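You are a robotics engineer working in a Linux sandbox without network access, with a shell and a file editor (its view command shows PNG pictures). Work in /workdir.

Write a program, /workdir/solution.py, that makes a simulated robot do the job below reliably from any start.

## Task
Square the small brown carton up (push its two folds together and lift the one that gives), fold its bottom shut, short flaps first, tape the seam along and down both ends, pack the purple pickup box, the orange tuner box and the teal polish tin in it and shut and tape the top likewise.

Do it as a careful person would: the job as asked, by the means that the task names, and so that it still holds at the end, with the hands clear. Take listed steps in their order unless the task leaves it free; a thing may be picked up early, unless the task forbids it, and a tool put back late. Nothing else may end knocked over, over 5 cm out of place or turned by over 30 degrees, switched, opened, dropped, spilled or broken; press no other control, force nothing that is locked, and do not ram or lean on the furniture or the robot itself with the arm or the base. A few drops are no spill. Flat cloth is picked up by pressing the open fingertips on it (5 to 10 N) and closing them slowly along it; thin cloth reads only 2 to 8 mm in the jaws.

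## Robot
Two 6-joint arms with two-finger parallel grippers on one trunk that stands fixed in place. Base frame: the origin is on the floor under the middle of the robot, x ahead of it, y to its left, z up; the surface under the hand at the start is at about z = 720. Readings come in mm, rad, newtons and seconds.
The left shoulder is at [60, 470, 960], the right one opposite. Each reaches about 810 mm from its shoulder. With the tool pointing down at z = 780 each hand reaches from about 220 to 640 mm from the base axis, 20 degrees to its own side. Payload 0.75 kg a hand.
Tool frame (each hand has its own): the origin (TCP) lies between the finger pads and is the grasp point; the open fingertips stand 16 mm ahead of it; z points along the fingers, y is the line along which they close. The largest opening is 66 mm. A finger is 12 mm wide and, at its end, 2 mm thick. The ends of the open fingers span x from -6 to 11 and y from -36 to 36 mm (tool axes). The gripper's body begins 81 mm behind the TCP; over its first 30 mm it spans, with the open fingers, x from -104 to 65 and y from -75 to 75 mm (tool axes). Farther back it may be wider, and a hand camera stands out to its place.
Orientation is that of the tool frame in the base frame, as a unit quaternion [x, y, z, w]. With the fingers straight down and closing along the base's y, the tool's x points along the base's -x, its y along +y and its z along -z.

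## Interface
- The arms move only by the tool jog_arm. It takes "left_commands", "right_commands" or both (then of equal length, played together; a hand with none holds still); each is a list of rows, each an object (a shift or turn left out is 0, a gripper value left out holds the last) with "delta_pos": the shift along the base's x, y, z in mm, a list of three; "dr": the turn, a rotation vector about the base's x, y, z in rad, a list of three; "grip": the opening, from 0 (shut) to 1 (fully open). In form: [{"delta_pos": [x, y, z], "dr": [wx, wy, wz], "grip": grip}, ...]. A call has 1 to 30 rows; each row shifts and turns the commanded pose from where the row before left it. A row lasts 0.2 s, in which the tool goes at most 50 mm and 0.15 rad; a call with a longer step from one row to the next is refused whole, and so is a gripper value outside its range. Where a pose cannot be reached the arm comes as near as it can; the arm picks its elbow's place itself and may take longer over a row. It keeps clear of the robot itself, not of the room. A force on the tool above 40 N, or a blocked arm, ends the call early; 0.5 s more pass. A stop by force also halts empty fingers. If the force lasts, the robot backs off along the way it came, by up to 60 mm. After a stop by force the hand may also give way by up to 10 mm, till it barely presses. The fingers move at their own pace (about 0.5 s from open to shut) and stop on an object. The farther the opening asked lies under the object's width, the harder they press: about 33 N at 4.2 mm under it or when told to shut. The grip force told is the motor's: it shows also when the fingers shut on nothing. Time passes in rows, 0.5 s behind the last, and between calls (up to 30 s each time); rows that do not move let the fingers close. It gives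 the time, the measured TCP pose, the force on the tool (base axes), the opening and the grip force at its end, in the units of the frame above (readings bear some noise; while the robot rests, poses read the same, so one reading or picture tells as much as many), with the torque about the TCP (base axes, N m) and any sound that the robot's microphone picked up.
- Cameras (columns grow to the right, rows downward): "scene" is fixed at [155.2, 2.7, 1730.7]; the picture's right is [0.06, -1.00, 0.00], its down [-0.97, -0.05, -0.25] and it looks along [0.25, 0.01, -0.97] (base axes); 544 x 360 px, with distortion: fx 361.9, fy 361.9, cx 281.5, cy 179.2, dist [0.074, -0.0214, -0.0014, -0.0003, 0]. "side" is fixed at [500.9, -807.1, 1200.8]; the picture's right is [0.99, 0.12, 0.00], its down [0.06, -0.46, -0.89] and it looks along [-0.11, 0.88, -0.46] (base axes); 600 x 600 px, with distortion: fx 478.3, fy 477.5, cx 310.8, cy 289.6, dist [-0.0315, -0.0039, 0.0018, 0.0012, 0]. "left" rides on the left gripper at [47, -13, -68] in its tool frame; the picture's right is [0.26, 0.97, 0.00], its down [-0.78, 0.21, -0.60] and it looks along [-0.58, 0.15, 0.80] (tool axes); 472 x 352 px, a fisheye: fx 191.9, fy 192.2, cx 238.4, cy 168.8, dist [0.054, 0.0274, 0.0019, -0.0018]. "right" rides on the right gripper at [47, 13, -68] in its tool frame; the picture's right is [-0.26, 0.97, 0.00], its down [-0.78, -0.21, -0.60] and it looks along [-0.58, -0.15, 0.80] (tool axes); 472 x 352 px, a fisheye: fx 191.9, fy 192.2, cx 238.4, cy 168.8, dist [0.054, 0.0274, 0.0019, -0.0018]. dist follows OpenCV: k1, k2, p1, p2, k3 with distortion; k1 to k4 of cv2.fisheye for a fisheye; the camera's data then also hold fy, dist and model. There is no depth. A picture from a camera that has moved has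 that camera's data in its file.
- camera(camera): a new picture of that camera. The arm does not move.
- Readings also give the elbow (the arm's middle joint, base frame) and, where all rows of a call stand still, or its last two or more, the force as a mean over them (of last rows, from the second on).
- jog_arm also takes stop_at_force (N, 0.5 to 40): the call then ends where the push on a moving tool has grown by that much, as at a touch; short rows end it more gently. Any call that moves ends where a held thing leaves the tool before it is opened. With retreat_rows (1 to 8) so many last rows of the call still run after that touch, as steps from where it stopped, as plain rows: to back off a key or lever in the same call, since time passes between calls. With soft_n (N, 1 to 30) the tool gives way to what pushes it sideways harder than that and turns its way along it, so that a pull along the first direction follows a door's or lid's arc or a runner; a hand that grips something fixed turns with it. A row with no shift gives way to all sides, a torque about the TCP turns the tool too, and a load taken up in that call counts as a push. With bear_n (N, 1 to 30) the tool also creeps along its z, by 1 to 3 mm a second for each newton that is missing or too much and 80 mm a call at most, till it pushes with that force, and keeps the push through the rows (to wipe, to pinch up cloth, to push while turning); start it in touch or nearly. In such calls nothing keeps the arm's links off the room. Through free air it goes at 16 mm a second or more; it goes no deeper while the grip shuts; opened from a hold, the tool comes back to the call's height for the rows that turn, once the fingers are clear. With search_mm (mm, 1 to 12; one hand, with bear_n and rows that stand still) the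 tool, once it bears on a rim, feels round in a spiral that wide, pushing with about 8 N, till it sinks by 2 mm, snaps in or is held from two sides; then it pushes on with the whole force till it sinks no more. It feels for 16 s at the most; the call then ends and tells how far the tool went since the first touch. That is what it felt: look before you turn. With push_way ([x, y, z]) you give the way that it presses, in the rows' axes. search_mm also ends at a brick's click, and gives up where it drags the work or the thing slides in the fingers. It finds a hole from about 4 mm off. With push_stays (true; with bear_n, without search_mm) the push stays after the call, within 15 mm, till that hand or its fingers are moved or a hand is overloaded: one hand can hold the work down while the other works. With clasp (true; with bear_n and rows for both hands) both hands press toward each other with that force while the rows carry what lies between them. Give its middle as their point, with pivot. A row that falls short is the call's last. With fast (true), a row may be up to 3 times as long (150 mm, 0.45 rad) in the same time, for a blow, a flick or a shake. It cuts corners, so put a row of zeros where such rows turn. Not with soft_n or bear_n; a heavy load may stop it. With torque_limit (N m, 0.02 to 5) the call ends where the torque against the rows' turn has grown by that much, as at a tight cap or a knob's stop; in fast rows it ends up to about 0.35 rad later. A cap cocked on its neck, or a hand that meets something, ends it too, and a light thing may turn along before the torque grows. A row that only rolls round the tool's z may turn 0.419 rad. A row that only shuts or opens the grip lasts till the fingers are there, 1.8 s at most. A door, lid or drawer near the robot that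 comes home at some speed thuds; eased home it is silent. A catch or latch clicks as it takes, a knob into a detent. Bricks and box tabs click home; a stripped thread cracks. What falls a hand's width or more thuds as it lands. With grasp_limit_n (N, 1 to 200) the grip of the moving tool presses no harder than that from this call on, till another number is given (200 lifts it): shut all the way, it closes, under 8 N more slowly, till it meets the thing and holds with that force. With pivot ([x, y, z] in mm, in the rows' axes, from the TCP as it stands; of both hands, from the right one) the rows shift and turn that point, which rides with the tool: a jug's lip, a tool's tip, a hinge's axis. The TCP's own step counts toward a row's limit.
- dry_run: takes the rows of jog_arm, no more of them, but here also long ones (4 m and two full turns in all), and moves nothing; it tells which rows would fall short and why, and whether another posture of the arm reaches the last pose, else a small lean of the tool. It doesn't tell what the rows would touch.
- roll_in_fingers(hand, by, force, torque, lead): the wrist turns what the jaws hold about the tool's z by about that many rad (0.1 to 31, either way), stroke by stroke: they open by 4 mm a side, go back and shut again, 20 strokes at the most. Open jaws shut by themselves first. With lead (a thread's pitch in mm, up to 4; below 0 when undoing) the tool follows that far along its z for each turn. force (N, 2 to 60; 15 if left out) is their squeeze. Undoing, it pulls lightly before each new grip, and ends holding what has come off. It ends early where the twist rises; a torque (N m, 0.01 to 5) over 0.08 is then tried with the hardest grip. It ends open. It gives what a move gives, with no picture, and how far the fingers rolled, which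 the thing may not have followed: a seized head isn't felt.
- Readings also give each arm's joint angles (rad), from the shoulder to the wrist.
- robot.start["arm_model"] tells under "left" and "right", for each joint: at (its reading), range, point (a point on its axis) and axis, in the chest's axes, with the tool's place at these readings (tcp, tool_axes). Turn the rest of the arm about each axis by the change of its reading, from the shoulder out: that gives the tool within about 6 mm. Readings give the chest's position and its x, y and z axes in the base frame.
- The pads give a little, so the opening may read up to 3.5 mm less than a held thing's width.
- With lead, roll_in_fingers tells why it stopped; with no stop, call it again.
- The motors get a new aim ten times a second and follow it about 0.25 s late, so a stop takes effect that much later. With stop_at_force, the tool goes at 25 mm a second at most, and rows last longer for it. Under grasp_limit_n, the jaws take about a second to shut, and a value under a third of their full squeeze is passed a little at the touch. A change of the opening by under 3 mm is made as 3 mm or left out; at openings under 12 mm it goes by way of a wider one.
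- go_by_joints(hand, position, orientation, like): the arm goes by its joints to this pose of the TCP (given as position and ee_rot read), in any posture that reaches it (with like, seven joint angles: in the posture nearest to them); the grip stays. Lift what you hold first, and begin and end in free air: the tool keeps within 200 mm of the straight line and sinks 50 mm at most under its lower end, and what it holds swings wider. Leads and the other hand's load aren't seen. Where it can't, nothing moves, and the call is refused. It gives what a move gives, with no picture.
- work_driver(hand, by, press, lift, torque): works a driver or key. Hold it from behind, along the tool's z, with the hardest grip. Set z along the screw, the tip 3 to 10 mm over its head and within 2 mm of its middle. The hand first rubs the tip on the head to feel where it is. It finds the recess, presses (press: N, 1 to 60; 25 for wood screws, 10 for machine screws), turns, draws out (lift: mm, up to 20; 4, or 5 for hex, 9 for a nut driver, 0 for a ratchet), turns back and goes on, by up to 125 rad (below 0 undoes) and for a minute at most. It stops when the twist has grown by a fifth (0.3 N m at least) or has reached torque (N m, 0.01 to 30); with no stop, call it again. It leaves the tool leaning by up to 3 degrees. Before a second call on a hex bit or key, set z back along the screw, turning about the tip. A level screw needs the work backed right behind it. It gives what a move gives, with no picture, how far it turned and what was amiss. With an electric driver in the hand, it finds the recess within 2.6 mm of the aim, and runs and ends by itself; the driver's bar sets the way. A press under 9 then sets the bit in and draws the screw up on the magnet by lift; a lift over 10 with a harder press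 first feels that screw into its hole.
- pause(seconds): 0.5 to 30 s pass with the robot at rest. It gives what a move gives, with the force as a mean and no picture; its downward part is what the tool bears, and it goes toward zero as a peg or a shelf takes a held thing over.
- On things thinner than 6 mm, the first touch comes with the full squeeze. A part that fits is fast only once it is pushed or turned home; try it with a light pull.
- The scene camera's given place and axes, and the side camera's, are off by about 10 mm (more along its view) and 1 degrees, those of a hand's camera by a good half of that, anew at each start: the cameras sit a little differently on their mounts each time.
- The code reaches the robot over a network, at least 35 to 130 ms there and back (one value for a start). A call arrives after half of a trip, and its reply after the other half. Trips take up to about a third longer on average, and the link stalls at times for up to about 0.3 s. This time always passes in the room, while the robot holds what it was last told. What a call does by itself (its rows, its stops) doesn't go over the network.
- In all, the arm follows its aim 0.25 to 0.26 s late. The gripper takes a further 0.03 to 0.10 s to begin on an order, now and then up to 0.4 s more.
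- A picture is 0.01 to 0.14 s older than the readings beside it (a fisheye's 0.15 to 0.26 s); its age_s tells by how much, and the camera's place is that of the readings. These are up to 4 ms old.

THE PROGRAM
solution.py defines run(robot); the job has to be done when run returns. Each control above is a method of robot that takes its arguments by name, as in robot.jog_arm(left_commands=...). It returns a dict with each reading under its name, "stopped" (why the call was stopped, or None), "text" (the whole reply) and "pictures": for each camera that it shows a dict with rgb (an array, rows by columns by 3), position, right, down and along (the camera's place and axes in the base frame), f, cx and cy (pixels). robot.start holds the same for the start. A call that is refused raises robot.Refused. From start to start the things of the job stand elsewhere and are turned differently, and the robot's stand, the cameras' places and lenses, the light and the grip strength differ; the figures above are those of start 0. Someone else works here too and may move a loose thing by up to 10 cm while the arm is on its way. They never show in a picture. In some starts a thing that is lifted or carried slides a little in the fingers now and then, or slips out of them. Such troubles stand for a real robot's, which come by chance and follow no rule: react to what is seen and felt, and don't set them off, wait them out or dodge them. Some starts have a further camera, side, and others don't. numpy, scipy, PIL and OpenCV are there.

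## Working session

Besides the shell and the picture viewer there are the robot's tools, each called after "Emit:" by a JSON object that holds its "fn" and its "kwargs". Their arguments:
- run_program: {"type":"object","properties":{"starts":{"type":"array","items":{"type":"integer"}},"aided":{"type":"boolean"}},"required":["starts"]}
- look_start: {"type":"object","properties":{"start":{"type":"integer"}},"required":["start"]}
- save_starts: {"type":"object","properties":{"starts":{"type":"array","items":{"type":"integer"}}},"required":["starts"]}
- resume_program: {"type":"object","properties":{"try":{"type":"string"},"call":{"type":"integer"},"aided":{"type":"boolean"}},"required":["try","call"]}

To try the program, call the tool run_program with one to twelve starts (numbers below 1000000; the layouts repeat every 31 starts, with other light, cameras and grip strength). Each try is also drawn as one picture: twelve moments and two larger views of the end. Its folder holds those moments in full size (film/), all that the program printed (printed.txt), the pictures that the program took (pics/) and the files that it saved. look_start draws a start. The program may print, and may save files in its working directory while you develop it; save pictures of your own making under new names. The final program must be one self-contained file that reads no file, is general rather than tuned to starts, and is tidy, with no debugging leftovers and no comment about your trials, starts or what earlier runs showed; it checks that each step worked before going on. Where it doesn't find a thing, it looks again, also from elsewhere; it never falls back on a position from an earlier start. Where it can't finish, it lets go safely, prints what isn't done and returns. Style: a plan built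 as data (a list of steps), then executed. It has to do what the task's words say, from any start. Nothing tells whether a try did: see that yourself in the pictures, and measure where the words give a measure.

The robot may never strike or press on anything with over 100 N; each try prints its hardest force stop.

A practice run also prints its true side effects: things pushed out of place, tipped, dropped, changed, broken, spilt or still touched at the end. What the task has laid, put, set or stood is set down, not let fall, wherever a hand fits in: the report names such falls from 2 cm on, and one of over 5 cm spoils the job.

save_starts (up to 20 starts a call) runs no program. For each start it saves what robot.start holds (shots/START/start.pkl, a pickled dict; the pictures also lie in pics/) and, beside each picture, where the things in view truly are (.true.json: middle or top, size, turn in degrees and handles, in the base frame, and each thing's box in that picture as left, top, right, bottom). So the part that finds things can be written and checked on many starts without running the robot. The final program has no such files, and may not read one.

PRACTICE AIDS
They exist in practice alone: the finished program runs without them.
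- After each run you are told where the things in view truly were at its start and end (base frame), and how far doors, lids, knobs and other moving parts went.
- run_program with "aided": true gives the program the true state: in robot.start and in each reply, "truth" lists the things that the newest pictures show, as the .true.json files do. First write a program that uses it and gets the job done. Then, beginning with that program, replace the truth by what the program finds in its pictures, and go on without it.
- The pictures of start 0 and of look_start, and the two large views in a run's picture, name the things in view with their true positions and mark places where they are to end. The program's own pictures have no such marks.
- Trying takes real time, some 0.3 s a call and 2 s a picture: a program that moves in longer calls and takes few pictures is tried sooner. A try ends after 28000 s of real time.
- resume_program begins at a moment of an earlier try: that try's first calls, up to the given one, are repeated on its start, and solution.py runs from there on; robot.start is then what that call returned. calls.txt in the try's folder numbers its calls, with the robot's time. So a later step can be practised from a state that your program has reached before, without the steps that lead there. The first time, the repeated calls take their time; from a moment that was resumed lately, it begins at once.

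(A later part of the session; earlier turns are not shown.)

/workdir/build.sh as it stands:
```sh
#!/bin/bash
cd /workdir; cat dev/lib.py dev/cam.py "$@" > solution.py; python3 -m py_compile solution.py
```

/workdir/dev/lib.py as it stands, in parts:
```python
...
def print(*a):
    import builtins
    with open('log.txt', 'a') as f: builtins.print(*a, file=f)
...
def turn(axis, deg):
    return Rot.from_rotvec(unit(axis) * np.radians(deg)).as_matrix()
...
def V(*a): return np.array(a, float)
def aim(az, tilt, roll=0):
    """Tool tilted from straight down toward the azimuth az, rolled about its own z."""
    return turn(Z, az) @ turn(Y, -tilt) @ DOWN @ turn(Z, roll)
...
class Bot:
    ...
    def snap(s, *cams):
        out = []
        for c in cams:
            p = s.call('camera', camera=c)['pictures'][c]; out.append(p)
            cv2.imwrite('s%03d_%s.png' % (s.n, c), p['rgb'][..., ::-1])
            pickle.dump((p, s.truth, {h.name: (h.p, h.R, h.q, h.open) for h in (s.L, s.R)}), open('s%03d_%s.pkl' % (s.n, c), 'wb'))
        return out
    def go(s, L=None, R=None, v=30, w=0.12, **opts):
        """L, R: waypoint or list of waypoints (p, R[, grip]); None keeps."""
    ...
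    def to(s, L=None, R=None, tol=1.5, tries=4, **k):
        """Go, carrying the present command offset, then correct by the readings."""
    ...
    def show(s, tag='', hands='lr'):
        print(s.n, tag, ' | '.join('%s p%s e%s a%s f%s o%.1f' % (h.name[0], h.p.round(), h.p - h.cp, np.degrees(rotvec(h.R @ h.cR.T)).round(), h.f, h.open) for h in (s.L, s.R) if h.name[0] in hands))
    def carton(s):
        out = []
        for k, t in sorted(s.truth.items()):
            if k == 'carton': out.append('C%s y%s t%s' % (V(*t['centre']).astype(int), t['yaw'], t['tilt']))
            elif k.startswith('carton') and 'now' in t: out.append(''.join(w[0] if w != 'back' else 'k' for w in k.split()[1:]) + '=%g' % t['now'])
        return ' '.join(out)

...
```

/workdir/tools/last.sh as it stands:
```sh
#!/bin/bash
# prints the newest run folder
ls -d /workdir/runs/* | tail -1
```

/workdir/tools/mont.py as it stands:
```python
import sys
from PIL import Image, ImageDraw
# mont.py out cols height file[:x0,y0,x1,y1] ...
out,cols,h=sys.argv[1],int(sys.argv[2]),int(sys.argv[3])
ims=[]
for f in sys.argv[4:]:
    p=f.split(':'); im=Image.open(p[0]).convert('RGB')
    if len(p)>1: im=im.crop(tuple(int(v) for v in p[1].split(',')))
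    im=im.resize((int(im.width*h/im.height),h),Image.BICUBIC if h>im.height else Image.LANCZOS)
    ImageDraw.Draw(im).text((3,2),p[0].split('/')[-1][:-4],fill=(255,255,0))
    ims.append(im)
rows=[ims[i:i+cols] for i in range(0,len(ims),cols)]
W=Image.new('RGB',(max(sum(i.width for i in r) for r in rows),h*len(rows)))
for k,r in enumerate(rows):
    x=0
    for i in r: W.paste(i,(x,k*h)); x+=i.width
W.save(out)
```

```bash
cd /workdir; R=$(tools/last.sh); cat $R/log.txt | sed 's/kbf.*kw/kw/; s/fbf.*lw/lw/; s/rbf.*rw/rw/; s/ a\[[^]]*\]//g; s/ o66.0//g' | paste -sd' ' | sed 's/ \([0-9]\+ [0-9]* l p\)/\n\1/g'; python3 tools/mont.py view/a.png 4 330 $R/s*_right.png $(for f in $R/s*_side.png; do echo $f:0,150,450,550; done)
```

```text
1  l p[369.  39. 767.] e[-1.   4.6  4.1] f[0.1 0.4 0.7] | r p[ 333. -344.  791.] e[-0.2 -1.2  8.6] f[-0.6 -0.5  1.5]
5  l p[370.  30. 740.] e[-0.9  3.2  0.9] f[ 2.1 -2.2  0.6] | r p[ 333. -336.  761.] e[-4.1 -2.8 11.6] f[-9.9 -8.9 23.3] o64.2
9  l p[370.  19. 742.] e[1.5 4.1 5.9] f[-0.7  1.2  4. ] | r p[ 336. -323.  761.] e[-2.8 -0.3 10.3] f[-3.1 -1.2  9.7] o65.1 C[357 -89 722] y-96.0 t0 kw=178 lw=2 rw=2
10  l p[370.  19. 742.] e[1.6 4.  5.8] f[-0.3  1.2  4.3] | r p[ 336. -324.  761.] e[-2.9 -3.4 10.1] f[-6.2 -5.2 13.3] o65.1 C[357 -89 722] y-96.0 t0 kw=178 lw=2 rw=2
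11  l p[370.  19. 742.] e[1.6 4.  5.8] f[0.  1.4 3.6] | r p[ 337. -324.  761.] e[-2.6 -6.4 10.1] f[-9.2 -9.6 16.4] o65.1 C[357 -89 722] y-96.0 t0 kw=178 lw=2 rw=2
12  l p[370.  19. 742.] e[1.7 4.  5.7] f[-0.4  2.1  4.6] | r p[ 337. -323.  761.] e[-2.5 -9.2 10.1] f[ -9.5 -10.5  18.4] o65.1 C[357 -89 722] y-96.0 t0 kw=178 lw=2 rw=2
13  l p[370.  19. 742.] e[1.7 4.  5.7] f[-0.1  1.5  5.6] | r p[ 339. -322.  761.] e[ -0.8 -11.1   9.9] f[ -9.9 -14.4  19. ] o65.1 C[357 -89 722] y-96.0 t0 kw=178 lw=2 rw=2
14  l p[370.  19. 742.] e[1.7 3.9 5.6] f[-0.4  1.6  5.7] | r p[ 340. -321.  761.] e[  0.1 -13.1   9.9] f[ -9.8 -15.6  20.2] o64.8 C[357 -90 722] y-96.0 t0 kw=178 lw=2 rw=2
15  l p[370.  19. 742.] e[1.7 3.9 5.6] f[-0.3  2.   5. ] | r p[ 341. -320.  761.] e[  0.8 -14.9   9.9] f[-11.2 -17.   22.8] o64.8 C[357 -90 722] y-96.0 t0 kw=178 lw=2 rw=2
19 5 l p[371.  19. 742.] e[2.  3.9 5.7] f[-1.3  3.4  7.5] o65.7 | r p[ 334. -311.  769.] e[-3.7 -2.6  0.9] f[ 0.3 -1.2 -2. ] C[356 -89 725] y-97.0 t2 kw=178 lw=2 rw=2
21 10 l p[371.  19. 742.] e[2.  3.9 5.7] f[-0.4  1.3  6.6] o65.7 | r p[ 334. -309.  781.] e[-3.6  0.4  3.7] f[ 0.4  0.7 -1.8] C[357 -89 728] y-97.0 t4 kw=178 lw=2 rw=2
23 20 l p[371.  19. 742.] e[2.2 4.1 5.7] f[-0.8  2.   6.1] o65.7 | r p[ 334. -307.  802.] e[-4.5 -1.3  3.3] f[-2.4 -0.3 -1. ] C[357 -88 735] y-97.0 t7 kw=178 lw=2 rw=2
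25 30 l p[371.  19. 742.] e[2.4 4.2 5.7] f[-0.9  2.9  6.9] o65.7 | r p[ 336. -301.  823.] e[-2.5 -3.8  4.8] f[-1.2 -1.3 -0.1] C[357 -88 741] y-97.0 t11 kw=178 lw=2 rw=2
27 45 l p[371.  19. 742.] e[2.6 4.3 5.6] f[-0.8  2.9  7.2] o65.7 | r p[ 339. -283.  849.] e[-1.  -2.4  4.8] f[ 1.1 -1.3 -1.1] C[358 -86 751] y-97.0 t16 kw=178 lw=2 rw=2
29 60 l p[372.  19. 742.] e[2.7 4.4 5.5] f[-0.9  2.7  5.3] | r p[ 340. -261.  866.] e[-4.5 -2.   0.4] f[-0.7 -1.2 -2.2] C[358 -83 759] y-97.0 t21 kw=178 lw=2 rw=2
31 75 l p[372.  19. 742.] e[2.7 4.5 5.4] f[-1.  2.  4.] | r p[ 344. -231.  878.] e[-5.5 -2.3 -0.4] f[-0.4 -0.8 -2.9] C[359 -81 767] y-97.0 t26 kw=178 lw=2 rw=2
33 90 l p[378.  24. 742.] e[9.7 9.7 4.9] f[-0.1  7.   8. ] o65.7 | r p[ 352. -204.  882.] e[  3.  -13.9  -1.5] f[ -3.3 -12.6   3.1] C[365 -72 772] y-97.0 t29 kw=178 lw=2 rw=2
37 75 l p[368.  18. 741.] e[-0.5  3.1  4.1] f[-0.3  1.   1.4] | r p[ 345. -232.  882.] e[0.5 1.1 4.7] f[ 0.9  0.5 -0.4] C[359 -89 770] y-97.0 t27 kw=178 lw=2 rw=2
38 60 l p[368.  18. 740.] e[-0.7  3.2  3.7] f[-0.1  1.4  1.9] | r p[ 342. -262.  873.] e[0.8 1.6 7.8] f[0.5 0.3 0.2] C[ 357 -102  764] y-97.0 t24 kw=178 lw=2 rw=2
39 45 l p[368.  18. 740.] e[-1.   3.4  3.4] f[-1.5  1.5  4.4] | r p[ 337. -287.  853.] e[-1.   1.9  7.4] f[0.7 0.3 0.4] C[ 355 -115  755] y-97.0 t18 kw=178 lw=2 rw=2
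40 30 l p[368.  18. 740.] e[-1.   3.4  3.3] f[-0.4  0.9  4.7] o65.7 | r p[ 334. -307.  828.] e[-2.3  1.   8.1] f[-1.1  0.1  1.2] C[ 353 -130  745] y-98.0 t13 kw=178 lw=2 rw=2
```

View /workdir/view/a.png

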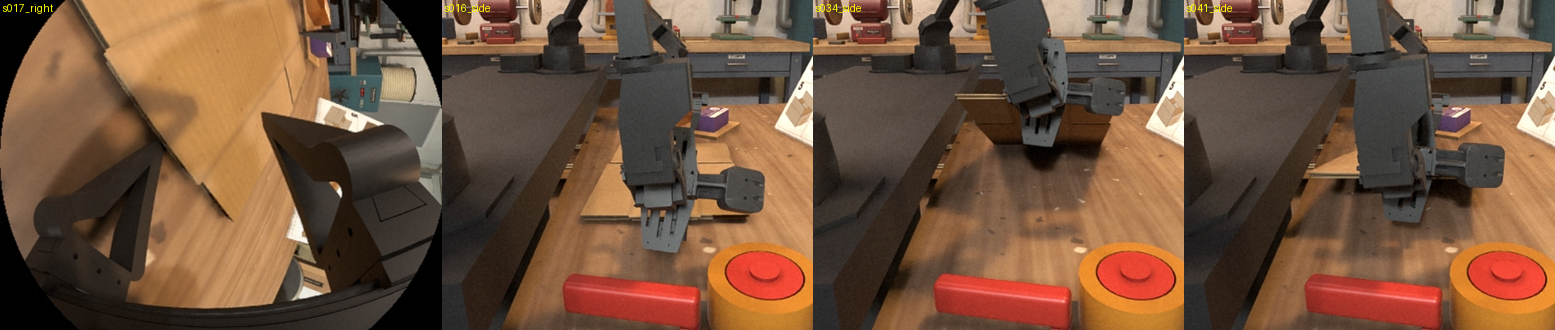

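```bash
cd /workdir; cat > dev/e.py <<'E'
def main(b):
    c=V(357,-88,720); d=turn(Z,-96)@X; a=np.cross(Z,d)
    def P(s,t,z): return c+d*s+a*t+Z*z     # s from the front wall's middle toward the right fold
    RL=aim(-96,20); RR=aim(84,30,90)
    def tl(p,R): return (p-R@V(9,0,16),R)
    def tr(p,R): return (p-R@V(2.5,0,16),R,0)
    b.go(L=[tl(P(-130,0,150),RL),tl(P(-125,0,25),RL)],R=[tr(P(265,0,150),RR),tr(P(262,0,25),RR)]); b.show()
    b.to(L=tl(P(-122,0,10),RL),R=tr(P(255,0,10),RR),v=5,tol=1); b.show()
    b.go(R=(b.R.cp-Z*20,None),v=2,stop_at_force=4); b.show('touch')
    b.go(L=(b.L.cp-Z*20,None),v=2,stop_at_force=4); b.show('touch')
    b.go(R=(b.R.cp+Z*3,None),v=2); b.show('touch')
    for k in range(1,11):
        b.go(R=(b.R.cp-d*4,None),v=3); b.show(); print(b.carton())
    b.snap('side','right')
    for k in range(1,12):
        b.go(R=(b.R.cp-d*1.5+Z*4,None),v=3); b.show(); print(b.carton())
    b.snap('side','right')
E
./build.sh dev/e.py; cat > tools/log.sh <<'E'
#!/bin/bash
R=$(/workdir/tools/last.sh); echo $R
cat $R/log.txt | sed 's/ a\[[^]]*\]//g; s/ o66.0//g; s/ o0.0//g; s/ (the readings are from after the stop); the commanded pose is now the measured one//; s/\.\([] ]\)/\1/g; s/  */ /g; s/\[ /[/g; s/ \]/]/g; s/ [a-z][bt]f=-\?0\(\.[0-4]\)\?\b//g; s/ kw=[0-9.]*//; s/ rw=[0-9.]*//' | awk '/^C\[/{printf " %s",$0; next}{printf "\n%s",$0}END{print ""}'
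E
chmod +x tools/log.sh
```

```text
(no output)
```

Emit:
{"fn": "run_program", "kwargs": {"starts": [8], "aided": true}}

```text
start 8: the program ran to its end; ended at 37 s after 33 calls; force stops 0; side effects: order carton left is still touched; order carton right is still touched; picture: runs/012_start8/film.png
truly, at the start (base frame, mm): small brown carton middle [357.0, -88.0, 722.0], turned -96.0 degrees; purple pickup box middle [477.0, 131.0, 749.0], turned -122.0 degrees; small brown carton inside top [313.0, -84.0, 793.0], turned -96.0 degrees; orange tuner box middle [399.0, 186.0, 751.0], turned -129.0 degrees; teal polish tin middle [322.0, 241.0, 754.0], turned -125.0 degrees; order board middle [399.0, 186.0, 724.0], turned -125.0 degrees; small brown carton left wall middle [361.0, -53.0, 728.0], turned to 2.0 degrees (shut 90.0, open 0.0); small brown carton left bottom flap middle [279.0, -45.0, 728.0], turned to 0.0 degrees (shut 90.0, open 0.0); small brown carton front bottom flap middle [271.0, -79.0, 722.0], turned to 0.0 degrees (shut 90.0, open 0.0); small brown carton left top flap middle [443.0, -62.0, 728.0], turned to 0.0 degrees (shut 90.0, open 0.0); small brown carton front top flap middle [443.0, -98.0, 722.0], turned to 0.0 degrees (shut 90.0, open 0.0); small brown carton back wall middle [342.0, -227.0, 731.0], turned to 178.0 degrees (shut 90.0, open 0.0); small brown carton back bottom flap middle [256.0, -218.0, 731.0], turned to 0.0 degrees (shut 90.0, open 0.0); small brown carton back top flap middle [428.0, -237.0, 731.0], turned to 0.0 degrees (shut 90.0, open 0.0); small brown carton right wall middle [338.0, -263.0, 724.0], turned to 2.0 degrees (shut 90.0, open 0.0); small brown carton right bottom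 flap middle [256.0, -254.0, 724.0], turned to -0.0 degrees (shut 90.0, open 0.0)
truly, at the end (base frame, mm): small brown carton middle [368.0, -70.0, 734.0], turned -96.0 degrees; purple pickup box middle [477.0, 131.0, 749.0], turned -122.0 degrees; small brown carton inside top [325.0, -58.0, 805.0], turned -96.0 degrees; orange tuner box middle [399.0, 186.0, 751.0], turned -129.0 degrees; teal polish tin middle [322.0, 241.0, 754.0], turned -125.0 degrees; small brown carton left wall middle [372.0, -35.0, 736.0], turned to 2.0 degrees (shut 90.0, open 0.0); small brown carton right wall middle [350.0, -243.0, 756.0], turned to 2.0 degrees (shut 90.0, open 0.0); small brown carton left bottom flap middle [290.0, -27.0, 736.0], turned to 0.0 degrees (shut 90.0, open 0.0); small brown carton left top flap middle [454.0, -43.0, 736.0], turned to 0.0 degrees (shut 90.0, open 0.0); small brown carton right top flap middle [432.0, -252.0, 756.0], turned to -0.0 degrees (shut 90.0, open 0.0); small brown carton back wall middle [354.0, -208.0, 758.0], turned to 178.0 degrees (shut 90.0, open 0.0); small brown carton right bottom flap middle [268.0, -235.0, 756.0], turned to -0.0 degrees (shut 90.0, open 0.0); small brown carton front bottom flap middle [282.0, -62.0, 734.0], turned to 0.0 degrees (shut 90.0, open 0.0); small brown carton front top flap middle [454.0, -79.0, 734.0], turned to 0.0 degrees (shut 90.0, open 0.0); small brown carton back top flap middle [440.0, -217.0, 758.0], turned to 0.0 degrees (shut 90.0, open 0.0); small brown carton back bottom flap middle [268.0, -199.0, 758.0], turned to 0.0 degrees (shut 90.0, open 0.0)
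truly, parts that move: small brown carton left wall turns from 90 (shut) to 0 (open) degrees: 2 at the start, 2 to 2 on the way, 2 at the end; small brown carton left bottom flap turns from 90 (shut) to 0 (open) degrees: 0 at the start, 0 to 0 on the way, 0 at the end; small brown carton front bottom flap turns from 90 (shut) to 0 (open) degrees: 0 at the start, 0 to 0 on the way, 0 at the end; small brown carton left top flap turns from 90 (shut) to 0 (open) degrees: 0 at the start, 0 to 0 on the way, 0 at the end; small brown carton front top flap turns from 90 (shut) to 0 (open) degrees: 0 at the start, 0 to 0 on the way, 0 at the end; small brown carton back wall turns from 90 (shut) to 0 (open) degrees: 178 at the start, 178 to 178 on the way, 178 at the end; small brown carton back bottom flap turns from 90 (shut) to 0 (open) degrees: 0 at the start, 0 to 0 on the way, 0 at the end; small brown carton back top flap turns from 90 (shut) to 0 (open) degrees: 0 at the start, 0 to 0 on the way, 0 at the end
```

```bash
cd /workdir; tools/log.sh
```

```text
/workdir/runs/012_start8

1 l p[369 36 768] e[-0.6 3.2 4.9] f[0.8 -0.4 0.7] | r p[333 -358 767] e[1.6 -0.9 8.1] f[0.5 -0.6 1.2]
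5 l p[370 29 748] e[-1.4 2.2 0.5] f[-0.3 -0.6 -0.5] | r p[332 -349 743] e[-3.2 1.4 5.4] f[-1.1 0.1 1.1]
 ! 6 stopped in row 7 (right hand): the force on the tool changed by as much as was asked; the commanded pose now lies on the row's line, as far along as the tool got []
6 touch l p[370 29 748] e[-1.5 2.4 0.3] f[1.3 -1.5 0.4] | r p[331 -349 735] e[0 0 0] f[-1.3 -0.1 6.4]
 ! 7 stopped in row 9 (left hand): the force on the tool changed by as much as was asked; the commanded pose now lies on the row's line, as far along as the tool got []
7 touch l p[370 29 740] e[0 0 0] f[-0.4 0.4 0.9] | r p[331 -349 735] e[0.1 0 0] f[-1.5 -1.2 3.5]
8 touch l p[370 29 740] e[-0.1 0.1 0] f[-0.1 0.5 0.3] | r p[330 -349 736] e[-0.5 -0.2 -2.9] f[1.6 -0.4 -2.1]
9 l p[370 29 740] e[-0.1 0.1 0] f[0.2 1.2 -0.6] | r p[329 -345 736] e[-1.7 -0.5 -2.6] f[1.5 -0.6 -1.7] C[357 -88 722] y-96.0 t0 lw=2
10 l p[370 29 740] e[-0.2 0.1 0.1] f[-0.3 -0.3 -0.5] | r p[329 -343 736] e[-2.8 -2.1 -2.5] f[0.3 -0.1 -1.4] C[357 -88 722] y-96.0 t0 lw=2
11 l p[370 29 740] e[-0.2 0.1 0.1] f[-0.4 0.4 0.4] | r p[328 -339 736] e[-4 -2 -2.3] f[-0.5 0.6 -1.5] C[357 -88 722] y-96.0 t0 lw=2
12 l p[370 29 740] e[-0.2 0.1 0.1] f[-0.6 0.6 -0.6] | r p[328 -335 736] e[-4.1 -1.7 -2.2] f[-0.1 -0.2 -1.4] C[357 -88 722] y-96.0 t0 lw=2
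13 l p[370 29 740] e[-0.2 0.1 0.1] f[-0.3 0.6 -0.3] | r p[329 -331 737] e[-3.8 -2.2 -1.8] f[0.1 -0.7 -0.1] C[357 -88 722] y-96.0 t0 lw=2
14 l p[370 29 740] e[-0.2 0.1 0.1] f[-0.7 0.2 -0.5] | r p[329 -328 736] e[-4.2 -2.6 -2.1] f[-0.8 -0.4 0.1] C[358 -85 722] y-96.0 t0 lw=2
15 l p[370 29 740] e[-0.2 0.1 0.1] f[0.5 -0.2 0.7] | r p[329 -324 737] e[-4.6 -2.8 -1.8] f[-0.2 -0.9 -1] C[359 -82 722] y-97.0 t0 lw=2
16 l p[370 29 740] e[-0.2 0.3 0.1] f[-1 1.4 1.7] | r p[330 -322 736] e[-3.5 -5.4 -2] f[-1.6 -4.2 1.4] C[359 -80 722] y-96.0 t0 lw=2
17 l p[371 30 740] e[1.1 1.6 -0.2] f[-0.4 1.9 2.4] | r p[333 -321 737] e[-1.9 -7.7 -1.7] f[-1.5 -4.5 0.3] C[360 -78 722] y-96.0 t0 lw=2
18 l p[372 32 740] e[2.2 2.9 -0.2] f[-0.7 3.6 5.5] | r p[335 -320 737] e[-0.3 -10.4 -1.6] f[-1.2 -7.1 0.2] C[362 -77 722] y-96.0 t0 lw=2
21 l p[373 32 740] e[3.2 3.7 -0.3] f[-0.8 4.8 3.3] | r p[334 -319 737] e[-0.8 -11.2 -5.8] f[0 -6.2 -2.7] C[363 -76 722] y-96.0 t0 lw=2
22 l p[374 33 740] e[4 4.7 -0.2] f[-1.9 5 4] | r p[335 -318 740] e[-0.4 -11.8 -6.5] f[1.1 -6.7 -3] C[363 -75 723] y-96.0 t1 lw=2
23 l p[375 34 740] e[4.7 5.1 -0.3] f[-0.2 3.9 4.1] | r p[336 -317 743] e[0.2 -12.8 -7.1] f[-0.2 -7.8 -3.3] C[364 -75 724] y-96.0 t1 lw=2
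24 l p[375 35 740] e[5.3 5.9 -0.4] f[-1 4.9 4.4] | r p[336 -317 748] e[0.9 -13.7 -6.9] f[-0.3 -8.2 -3.6] C[365 -74 725] y-96.0 t2 lw=2
25 l p[376 35 740] e[5.7 6.3 -0.4] f[-0.4 6 4.4] | r p[337 -316 751] e[1.3 -14.8 -7.8] f[-1.1 -8.8 -3.9] C[365 -74 726] y-96.0 t2 lw=2
26 l p[376 36 740] e[6.5 7.2 -0.3] f[-0.7 6.6 4.7] | r p[339 -316 756] e[2.8 -15.4 -6.7] f[-0.3 -9.4 -3.3] C[366 -73 728] y-96.0 t3 lw=2
27 l p[377 36 740] e[6.8 7.5 -0.3] f[0.3 7.2 4.9] | r p[339 -315 758] e[2.7 -16.7 -7.9] f[0.7 -10.8 -4] C[367 -72 729] y-96.0 t4 lw=2
28 l p[377 36 740] e[7.4 7.8 -0.2] f[-0.2 6.5 6.4] | r p[340 -315 763] e[3.4 -17.4 -7.6] f[-0.2 -10.4 -2.1] C[367 -72 730] y-96.0 t4 lw=2
29 l p[378 37 740] e[7.7 8.1 -0.2] f[-0.5 7.6 5.4] | r p[340 -314 767] e[3.5 -18.7 -7.6] f[-0.5 -10.7 -1.8] C[367 -71 731] y-96.0 t5 lw=2
30 l p[378 37 740] e[8.1 8.6 -0.3] f[-1.7 8.8 5.2] | r p[340 -314 771] e[3.9 -19.6 -7.8] f[-0.2 -11 -2.6] C[368 -71 732] y-96.0 t6 lw=2
31 l p[378 38 740] e[8.3 8.9 -0.3] f[-1.1 7.9 5.3] | r p[341 -313 774] e[4 -20.5 -8.1] f[-0.4 -12.2 -1.6] C[368 -71 734] y-96.0 t6 lw=2
```

```bash
cd /workdir && cat dev/lib.py && cat dev/cam.py && cat dev/aid.py && cat dev/e.py && cat build.sh && ls tools runs
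```

```text
import numpy as np, cv2, pickle, time
from scipy.spatial.transform import Rotation as Rot
np.set_printoptions(precision=1, suppress=True, linewidth=200)
X, Y, Z = np.eye(3)
def print(*a):
    import builtins
    with open('log.txt', 'a') as f: builtins.print(*a, file=f)
def unit(v):
    v = np.asarray(v, float); return v / np.linalg.norm(v)
def turn(axis, deg):
    return Rot.from_rotvec(unit(axis) * np.radians(deg)).as_matrix()
def rotvec(R):
    return Rot.from_matrix(R).as_rotvec()
def frame(z, y):
    z = unit(z); y = unit(np.asarray(y, float) - z * np.dot(y, z))
    return np.column_stack([np.cross(y, z), y, z])
def frame_x(z, x):
    z = unit(z); x = unit(np.asarray(x, float) - z * np.dot(x, z))
    return np.column_stack([x, np.cross(z, x), z])
DOWN = frame(-Z, Y)
def V(*a): return np.array(a, float)
def aim(az, tilt, roll=0):
    """Tool tilted from straight down toward the azimuth az, rolled about its own z."""
    return turn(Z, az) @ turn(Y, -tilt) @ DOWN @ turn(Z, roll)
def sind(a): return np.sin(np.radians(a))
def cosd(a): return np.cos(np.radians(a))
UP, FORE, WR, OFF = 305.9, 300.0, 199.8, 0.1965
LO = V(-3.0, -1.76, 0.09, -3.0, -1.78, -3.0); HI = V(3.0, 1.168, 3.05, 3.0, 2.145, 3.0)
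def wrap(a): return (a + np.pi) % (2 * np.pi) - np.pi
def ik(side, p, R, q0=None):
    """side +1 left, -1 right. Joint angles nearest to q0, and the margin to the limits (rad)."""
    w = p - R[:, 2] * WR - V(60, 470 * side, 960)
    az = np.arctan2(w[1], w[0]); r = np.hypot(w[0], w[1]); d = np.hypot(r, w[2])
    c = (d * d - UP * UP - FORE * FORE) / (2 * UP * FORE); e = np.arccos(np.clip(c, -1, 1))
    q2 = np.arctan2(r, w[2]) - np.arctan2(FORE * np.sin(e), UP + FORE * np.cos(e)) - OFF; q3 = e + OFF
    n = V(-np.sin(az), np.cos(az), 0); a = q2 + q3; f = V(np.cos(az) * np.sin(a), np.sin(az) * np.sin(a), np.cos(a))
    M = np.column_stack([np.cross(n, f), n, f]).T @ R
    b = np.arccos(np.clip(M[2, 2], -1, 1)); u = np.arctan2(M[1, 2], M[0, 2]); v = np.arctan2(M[2, 1], -M[2, 0])
    s = -side; sols = [V(s * az, q2, q3, s * u, b, s * v), V(s * az, q2, q3, s * wrap(u + np.pi), -b, s * wrap(v + np.pi))]
    if q0 is None: q = sols[0]
    else:
        sols = [q0 + wrap(q - q0) for q in sols]; q = min(sols, key=lambda q: np.abs(q - q0).sum())
    return q, min((q - LO).min(), (HI - q).min(), (600 - d) / 100)

class Hand:
    def __init__(s, name): s.name = name; s.side = 1 if name == 'left' else -1
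    def read(s, r):
        n = s.name
        s.p = np.array(r[n + '_position'], float); s.R = Rot.from_quat(r[n + '_ee_rot']).as_matrix()
        s.f = np.array(r[n + '_ft_force'], float); s.m = np.array(r[n + '_moment'], float)
        s.open = r[n + '_opening']; s.q = np.array(r[n + '_joint angles'])[[0, 1, 3, 4, 5, 6]]; s.gf = r[n + '_gripper_force']
    def sync(s): s.cp, s.cR = s.p.copy(), s.R.copy()

class Bot:
    def __init__(s, robot, resume=None):
        s.robot = robot; s.L, s.R = Hand('left'), Hand('right'); s.truth = {}; s.n = 0; s.k = 0
        s.take(robot.start); s.L.sync(); s.R.sync(); s.hist = {}; s.mem = {}
        if resume:
            import glob, os
            s.n = resume[1]; f = glob.glob('/workdir/runs/%03d_*/state.pkl' % resume[0])
            if f:
                s.hist = {k: v for k, v in pickle.load(open(f[0], 'rb')).items() if k <= s.n}
                st = pickle.loads(s.hist[s.n])
                for h in (s.L, s.R): h.__dict__.update(st[h.name])
                s.truth = {**st['truth'], **s.truth}; s.mem = st['mem']
    def keep(s):
        s.hist[s.n] = pickle.dumps({'left': s.L.__dict__, 'right': s.R.__dict__, 'truth': s.truth, 'mem': s.mem})
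    def done(s):
        s.keep(); pickle.dump(s.hist, open('state.pkl', 'wb'))
    def take(s, r):
        s.r = r
        if 'left_position' in r: s.L.read(r); s.R.read(r)
        for t in r.get('truth') or []: s.truth[t['name'].replace('small brown ', '')] = t
        return r
    def call(s, name, **k):
        s.keep(); s.n += 1
        return s.take(getattr(s.robot, name)(**k))
    def snap(s, *cams):
        out = []
        for c in cams:
            p = s.call('camera', camera=c)['pictures'][c]; out.append(p)
            cv2.imwrite('s%03d_%s.png' % (s.n, c), p['rgb'][..., ::-1])
            pickle.dump((p, s.truth, {h.name: (h.p, h.R, h.q, h.open) for h in (s.L, s.R)}), open('s%03d_%s.pkl' % (s.n, c), 'wb'))
        return out
    def go(s, L=None, R=None, v=30, w=0.12, **opts):
        """L, R: waypoint or list of waypoints (p, R[, grip]); None keeps."""
        paths = {h: (p if isinstance(p, list) else [p]) for h, p in ((s.L, L), (s.R, R)) if p is not None}
        rows = {h: [] for h in paths}; poses = {h: [] for h in paths}
        at = {h: (h.cp, h.cR) for h in paths}
        for i in range(max(map(len, paths.values()))):
            seg = {}
            for h, path in paths.items():
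                wp = path[min(i, len(path) - 1)]
                p = at[h][0] if wp[0] is None else np.array(wp[0], float); Rm = at[h][1] if wp[1] is None else wp[1]
                seg[h] = (p - at[h][0], rotvec(Rm @ at[h][1].T), wp[2] if len(wp) > 2 else None)
            n = max(1, *[int(np.ceil(max(np.linalg.norm(d) / v, np.linalg.norm(a) / w) - 1e-6)) for d, a, _ in seg.values()])
            for h, (d, a, g) in seg.items():
                for k in range(n):
                    row = {'delta_pos': (d / n).tolist(), 'dr': (a / n).tolist()}
                    if g is not None: row['grip'] = float(g)
                    rows[h].append(row)
                    at[h] = (at[h][0] + d / n, Rot.from_rotvec(a / n).as_matrix() @ at[h][1]); poses[h].append(at[h])
        for h in rows:
            q = h.q; worst = (9, None); jump = 0
            for p, Rm in poses[h]:
                q1, m = ik(h.side, p, Rm, q); jump = max(jump, np.abs(q1 - q).max()); q = q1
                if m < worst[0]: worst = (m, q, p)
            if worst[0] < 0 or jump > 0.6: print('   ? ik', h.name, 'margin %.2f jump %.2f' % (worst[0], jump), np.degrees(worst[1]), worst[2])
        N = len(next(iter(rows.values())))
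        for i in range(0, N, 30):
            r = s.call('jog_arm', **{h.name + '_commands': rows[h][i:i + 30] for h in rows}, **opts)
            for h in rows: h.cp, h.cR = poses[h][min(i + 30, N) - 1]
            extra = [l for l in r['text'].split('\n') if l and not l.startswith(('clock', 'left_', 'right_', 'chest', 'left joints', 'right joints', 'stops so far', 'stopped in'))]
            if extra or r['stopped']: print('   !', s.n, r['stopped'], extra)
            for h in rows:
                if r['stopped'] or h.name + ' hand out of reach' in r['text']: h.sync()
            if r['stopped']: break
        return r
    def to(s, L=None, R=None, tol=1.5, tries=4, **k):
        """Go, carrying the present command offset, then correct by the readings."""
        goals = {h: g for h, g in ((s.L, L), (s.R, R)) if g is not None}
        for i in range(tries):
            cmd = {}
            for h, g in goals.items():
                off = h.cp - h.p if i else np.zeros(3)
                if i == 0 or np.linalg.norm(g[0] - h.p) > tol: cmd[h.name[0].upper()] = (g[0] + np.clip(off, -15, 15),) + tuple(g[1:])
            if not cmd: break
            r = s.go(**cmd, **k)
            if r['stopped']: break
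    def show(s, tag='', hands='lr'):
        print(s.n, tag, ' | '.join('%s p%s e%s a%s f%s o%.1f' % (h.name[0], h.p.round(), h.p - h.cp, np.degrees(rotvec(h.R @ h.cR.T)).round(), h.f, h.open) for h in (s.L, s.R) if h.name[0] in hands))
    def carton(s):
        out = []
        for k, t in sorted(s.truth.items()):
            if k == 'carton': out.append('C%s y%s t%s' % (V(*t['centre']).astype(int), t['yaw'], t['tilt']))
            elif k.startswith('carton') and 'now' in t: out.append(''.join(w[0] if w != 'back' else 'k' for w in k.split()[1:]) + '=%g' % t['now'])
        return ' '.join(out)

def run(robot):
    b = Bot(robot, globals().get('RESUME'))
    try: main(b)
    except Exception:
        import traceback; print(traceback.format_exc())
    finally: b.done()
class Cam:
    def __init__(s, pic):
        s.rgb = pic['rgb']; s.p = np.array(pic['position'], float)
        u, _, vt = np.linalg.svd(np.column_stack([pic['right'], pic['down'], pic['along']])); s.R = u @ vt
        s.f = np.array([pic['f'], pic.get('fy', pic['f'])]); s.c = np.array([pic['cx'], pic['cy']])
        s.k = np.array(pic.get('dist', np.zeros(5)), float); s.fish = pic.get('model') == 'fisheye'
    def px(s, P):
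        q = (np.asarray(P, float) - s.p) @ s.R; k = s.k
        if s.fish:
            r = np.hypot(q[..., 0], q[..., 1]) + 1e-9; t = np.arctan2(r, q[..., 2]); t2 = np.minimum(t * t, 3.0)
            d = q[..., :2] * (t * (1 + t2 * (k[0] + t2 * (k[1] + t2 * (k[2] + t2 * k[3])))) / r)[..., None]
        else:
            z = np.maximum(q[..., 2], 1e-3); x, y = q[..., 0] / z, q[..., 1] / z; r2 = np.minimum(x * x + y * y, 2.0)
            g = 1 + r2 * (k[0] + r2 * (k[1] + r2 * k[4]))
            d = np.stack([x * g + 2 * k[2] * x * y + k[3] * (r2 + 2 * x * x), y * g + k[2] * (r2 + 2 * y * y) + 2 * k[3] * x * y], -1)
        return d * s.f + s.c
    def ray(s, uv):
        d = (np.asarray(uv, float) - s.c) / s.f; k = s.k
        if s.fish:
            td = np.linalg.norm(d, axis=-1) + 1e-9; t = td.copy()
            for _ in range(20): t2 = t * t; t = t + 0.6 * (td - t * (1 + t2 * (k[0] + t2 * (k[1] + t2 * (k[2] + t2 * k[3])))))
            q = np.concatenate([d * (np.sin(t) / td)[..., None], np.cos(t)[..., None]], -1)
        else:
            x, y = d[..., 0], d[..., 1]
            for _ in range(10):
                r2 = x * x + y * y; g = 1 + r2 * (k[0] + r2 * (k[1] + r2 * k[4]))
                x, y = (d[..., 0] - 2 * k[2] * x * y - k[3] * (r2 + 2 * x * x)) / g, (d[..., 1] - k[2] * (r2 + 2 * y * y) - 2 * k[3] * x * y) / g
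            q = np.stack([x, y, np.ones_like(x)], -1); q /= np.linalg.norm(q, axis=-1, keepdims=True)
        return q @ s.R.T
    def on_plane(s, uv, z):
        d = s.ray(uv); return s.p + d * ((z - s.p[2]) / d[..., 2])[..., None]
    def sample(s, P, img=None):
        uv = s.px(P).astype(np.float32)
        return cv2.remap(s.rgb if img is None else img, uv[..., 0], uv[..., 1], cv2.INTER_LINEAR)
from scipy.optimize import least_squares
ROLLER = V(142.5, -51.5, 0)
def gun_true(b, guess=None):
    t = b.truth['red tape gun']; c = V(*t['centre']); hv = V(*t['handles'][0]) - c
    def res(r):
        R = Rot.from_rotvec(r).as_matrix(); u = R[:, 0]
        ext = np.abs(R[2]) @ V(307, 125, 58)
        return np.r_[R @ V(-93.8, -18.2, 0) - hv, np.degrees(np.arccos(np.clip(R[2, 2], -1, 1))) - t['tilt'],
                     2 * np.hypot(u[0], u[1]) * np.degrees(wrap(np.arctan2(u[1], u[0]) - np.radians(t['yaw']))), (ext - np.diff(t['foot_top_z'])) / 2]
    gs = [rotvec(guess)] if guess is not None else Rot.random(20, random_state=1).as_rotvec()
    r = min((least_squares(res, g) for g in gs), key=lambda r: r.cost)
    return c, Rot.from_rotvec(r.x).as_matrix()
def gun_in_hand(b):
    c, R = gun_true(b); h = b.R
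    return h.R.T @ (c + R @ ROLLER - h.p), h.R.T @ R
def gun_R(travel, lean):
    u = -(Z * cosd(lean) + travel * sind(lean)); w = -(travel * cosd(lean) - Z * sind(lean))
    return np.column_stack([u, w, np.cross(u, w)])
def gun_report(b, tag, travel):
    c, R = gun_true(b); o, G = gun_in_hand(b)
    print('   gun', tag, 'roller', c + R @ ROLLER, 'lean %.0f' % np.degrees(np.arctan2(-R[:, 0] @ travel, -R[2, 0])), 'n', (R[:, 2] * 100).round(), 'in hand', o.round(), 'u', (G[:, 0] * 100).round(), 'M', np.round(b.R.m * 100))
def main(b):
    c=V(357,-88,720); d=turn(Z,-96)@X; a=np.cross(Z,d)
    def P(s,t,z): return c+d*s+a*t+Z*z     # s from the front wall's middle toward the right fold
    RL=aim(-96,20); RR=aim(84,30,90)
    def tl(p,R): return (p-R@V(9,0,16),R)
    def tr(p,R): return (p-R@V(2.5,0,16),R,0)
    b.go(L=[tl(P(-130,0,150),RL),tl(P(-125,0,25),RL)],R=[tr(P(265,0,150),RR),tr(P(262,0,25),RR)]); b.show()
    b.to(L=tl(P(-122,0,10),RL),R=tr(P(255,0,10),RR),v=5,tol=1); b.show()
    b.go(R=(b.R.cp-Z*20,None),v=2,stop_at_force=4); b.show('touch')
    b.go(L=(b.L.cp-Z*20,None),v=2,stop_at_force=4); b.show('touch')
    b.go(R=(b.R.cp+Z*3,None),v=2); b.show('touch')
    for k in range(1,11):
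        b.go(R=(b.R.cp-d*4,None),v=3); b.show(); print(b.carton())
    b.snap('side','right')
    for k in range(1,12):
        b.go(R=(b.R.cp-d*1.5+Z*4,None),v=3); b.show(); print(b.carton())
    b.snap('side','right')
#!/bin/bash
cd /workdir; cat dev/lib.py dev/cam.py "$@" > solution.py; python3 -m py_compile solution.py
runs:
003_start8
004_start8
005_start8
006_start8
007_start8
008_start8
009_start8
010_start8
011_start8
012_start8

tools:
common.py
last.sh
log.sh
mont.py
up.py
```

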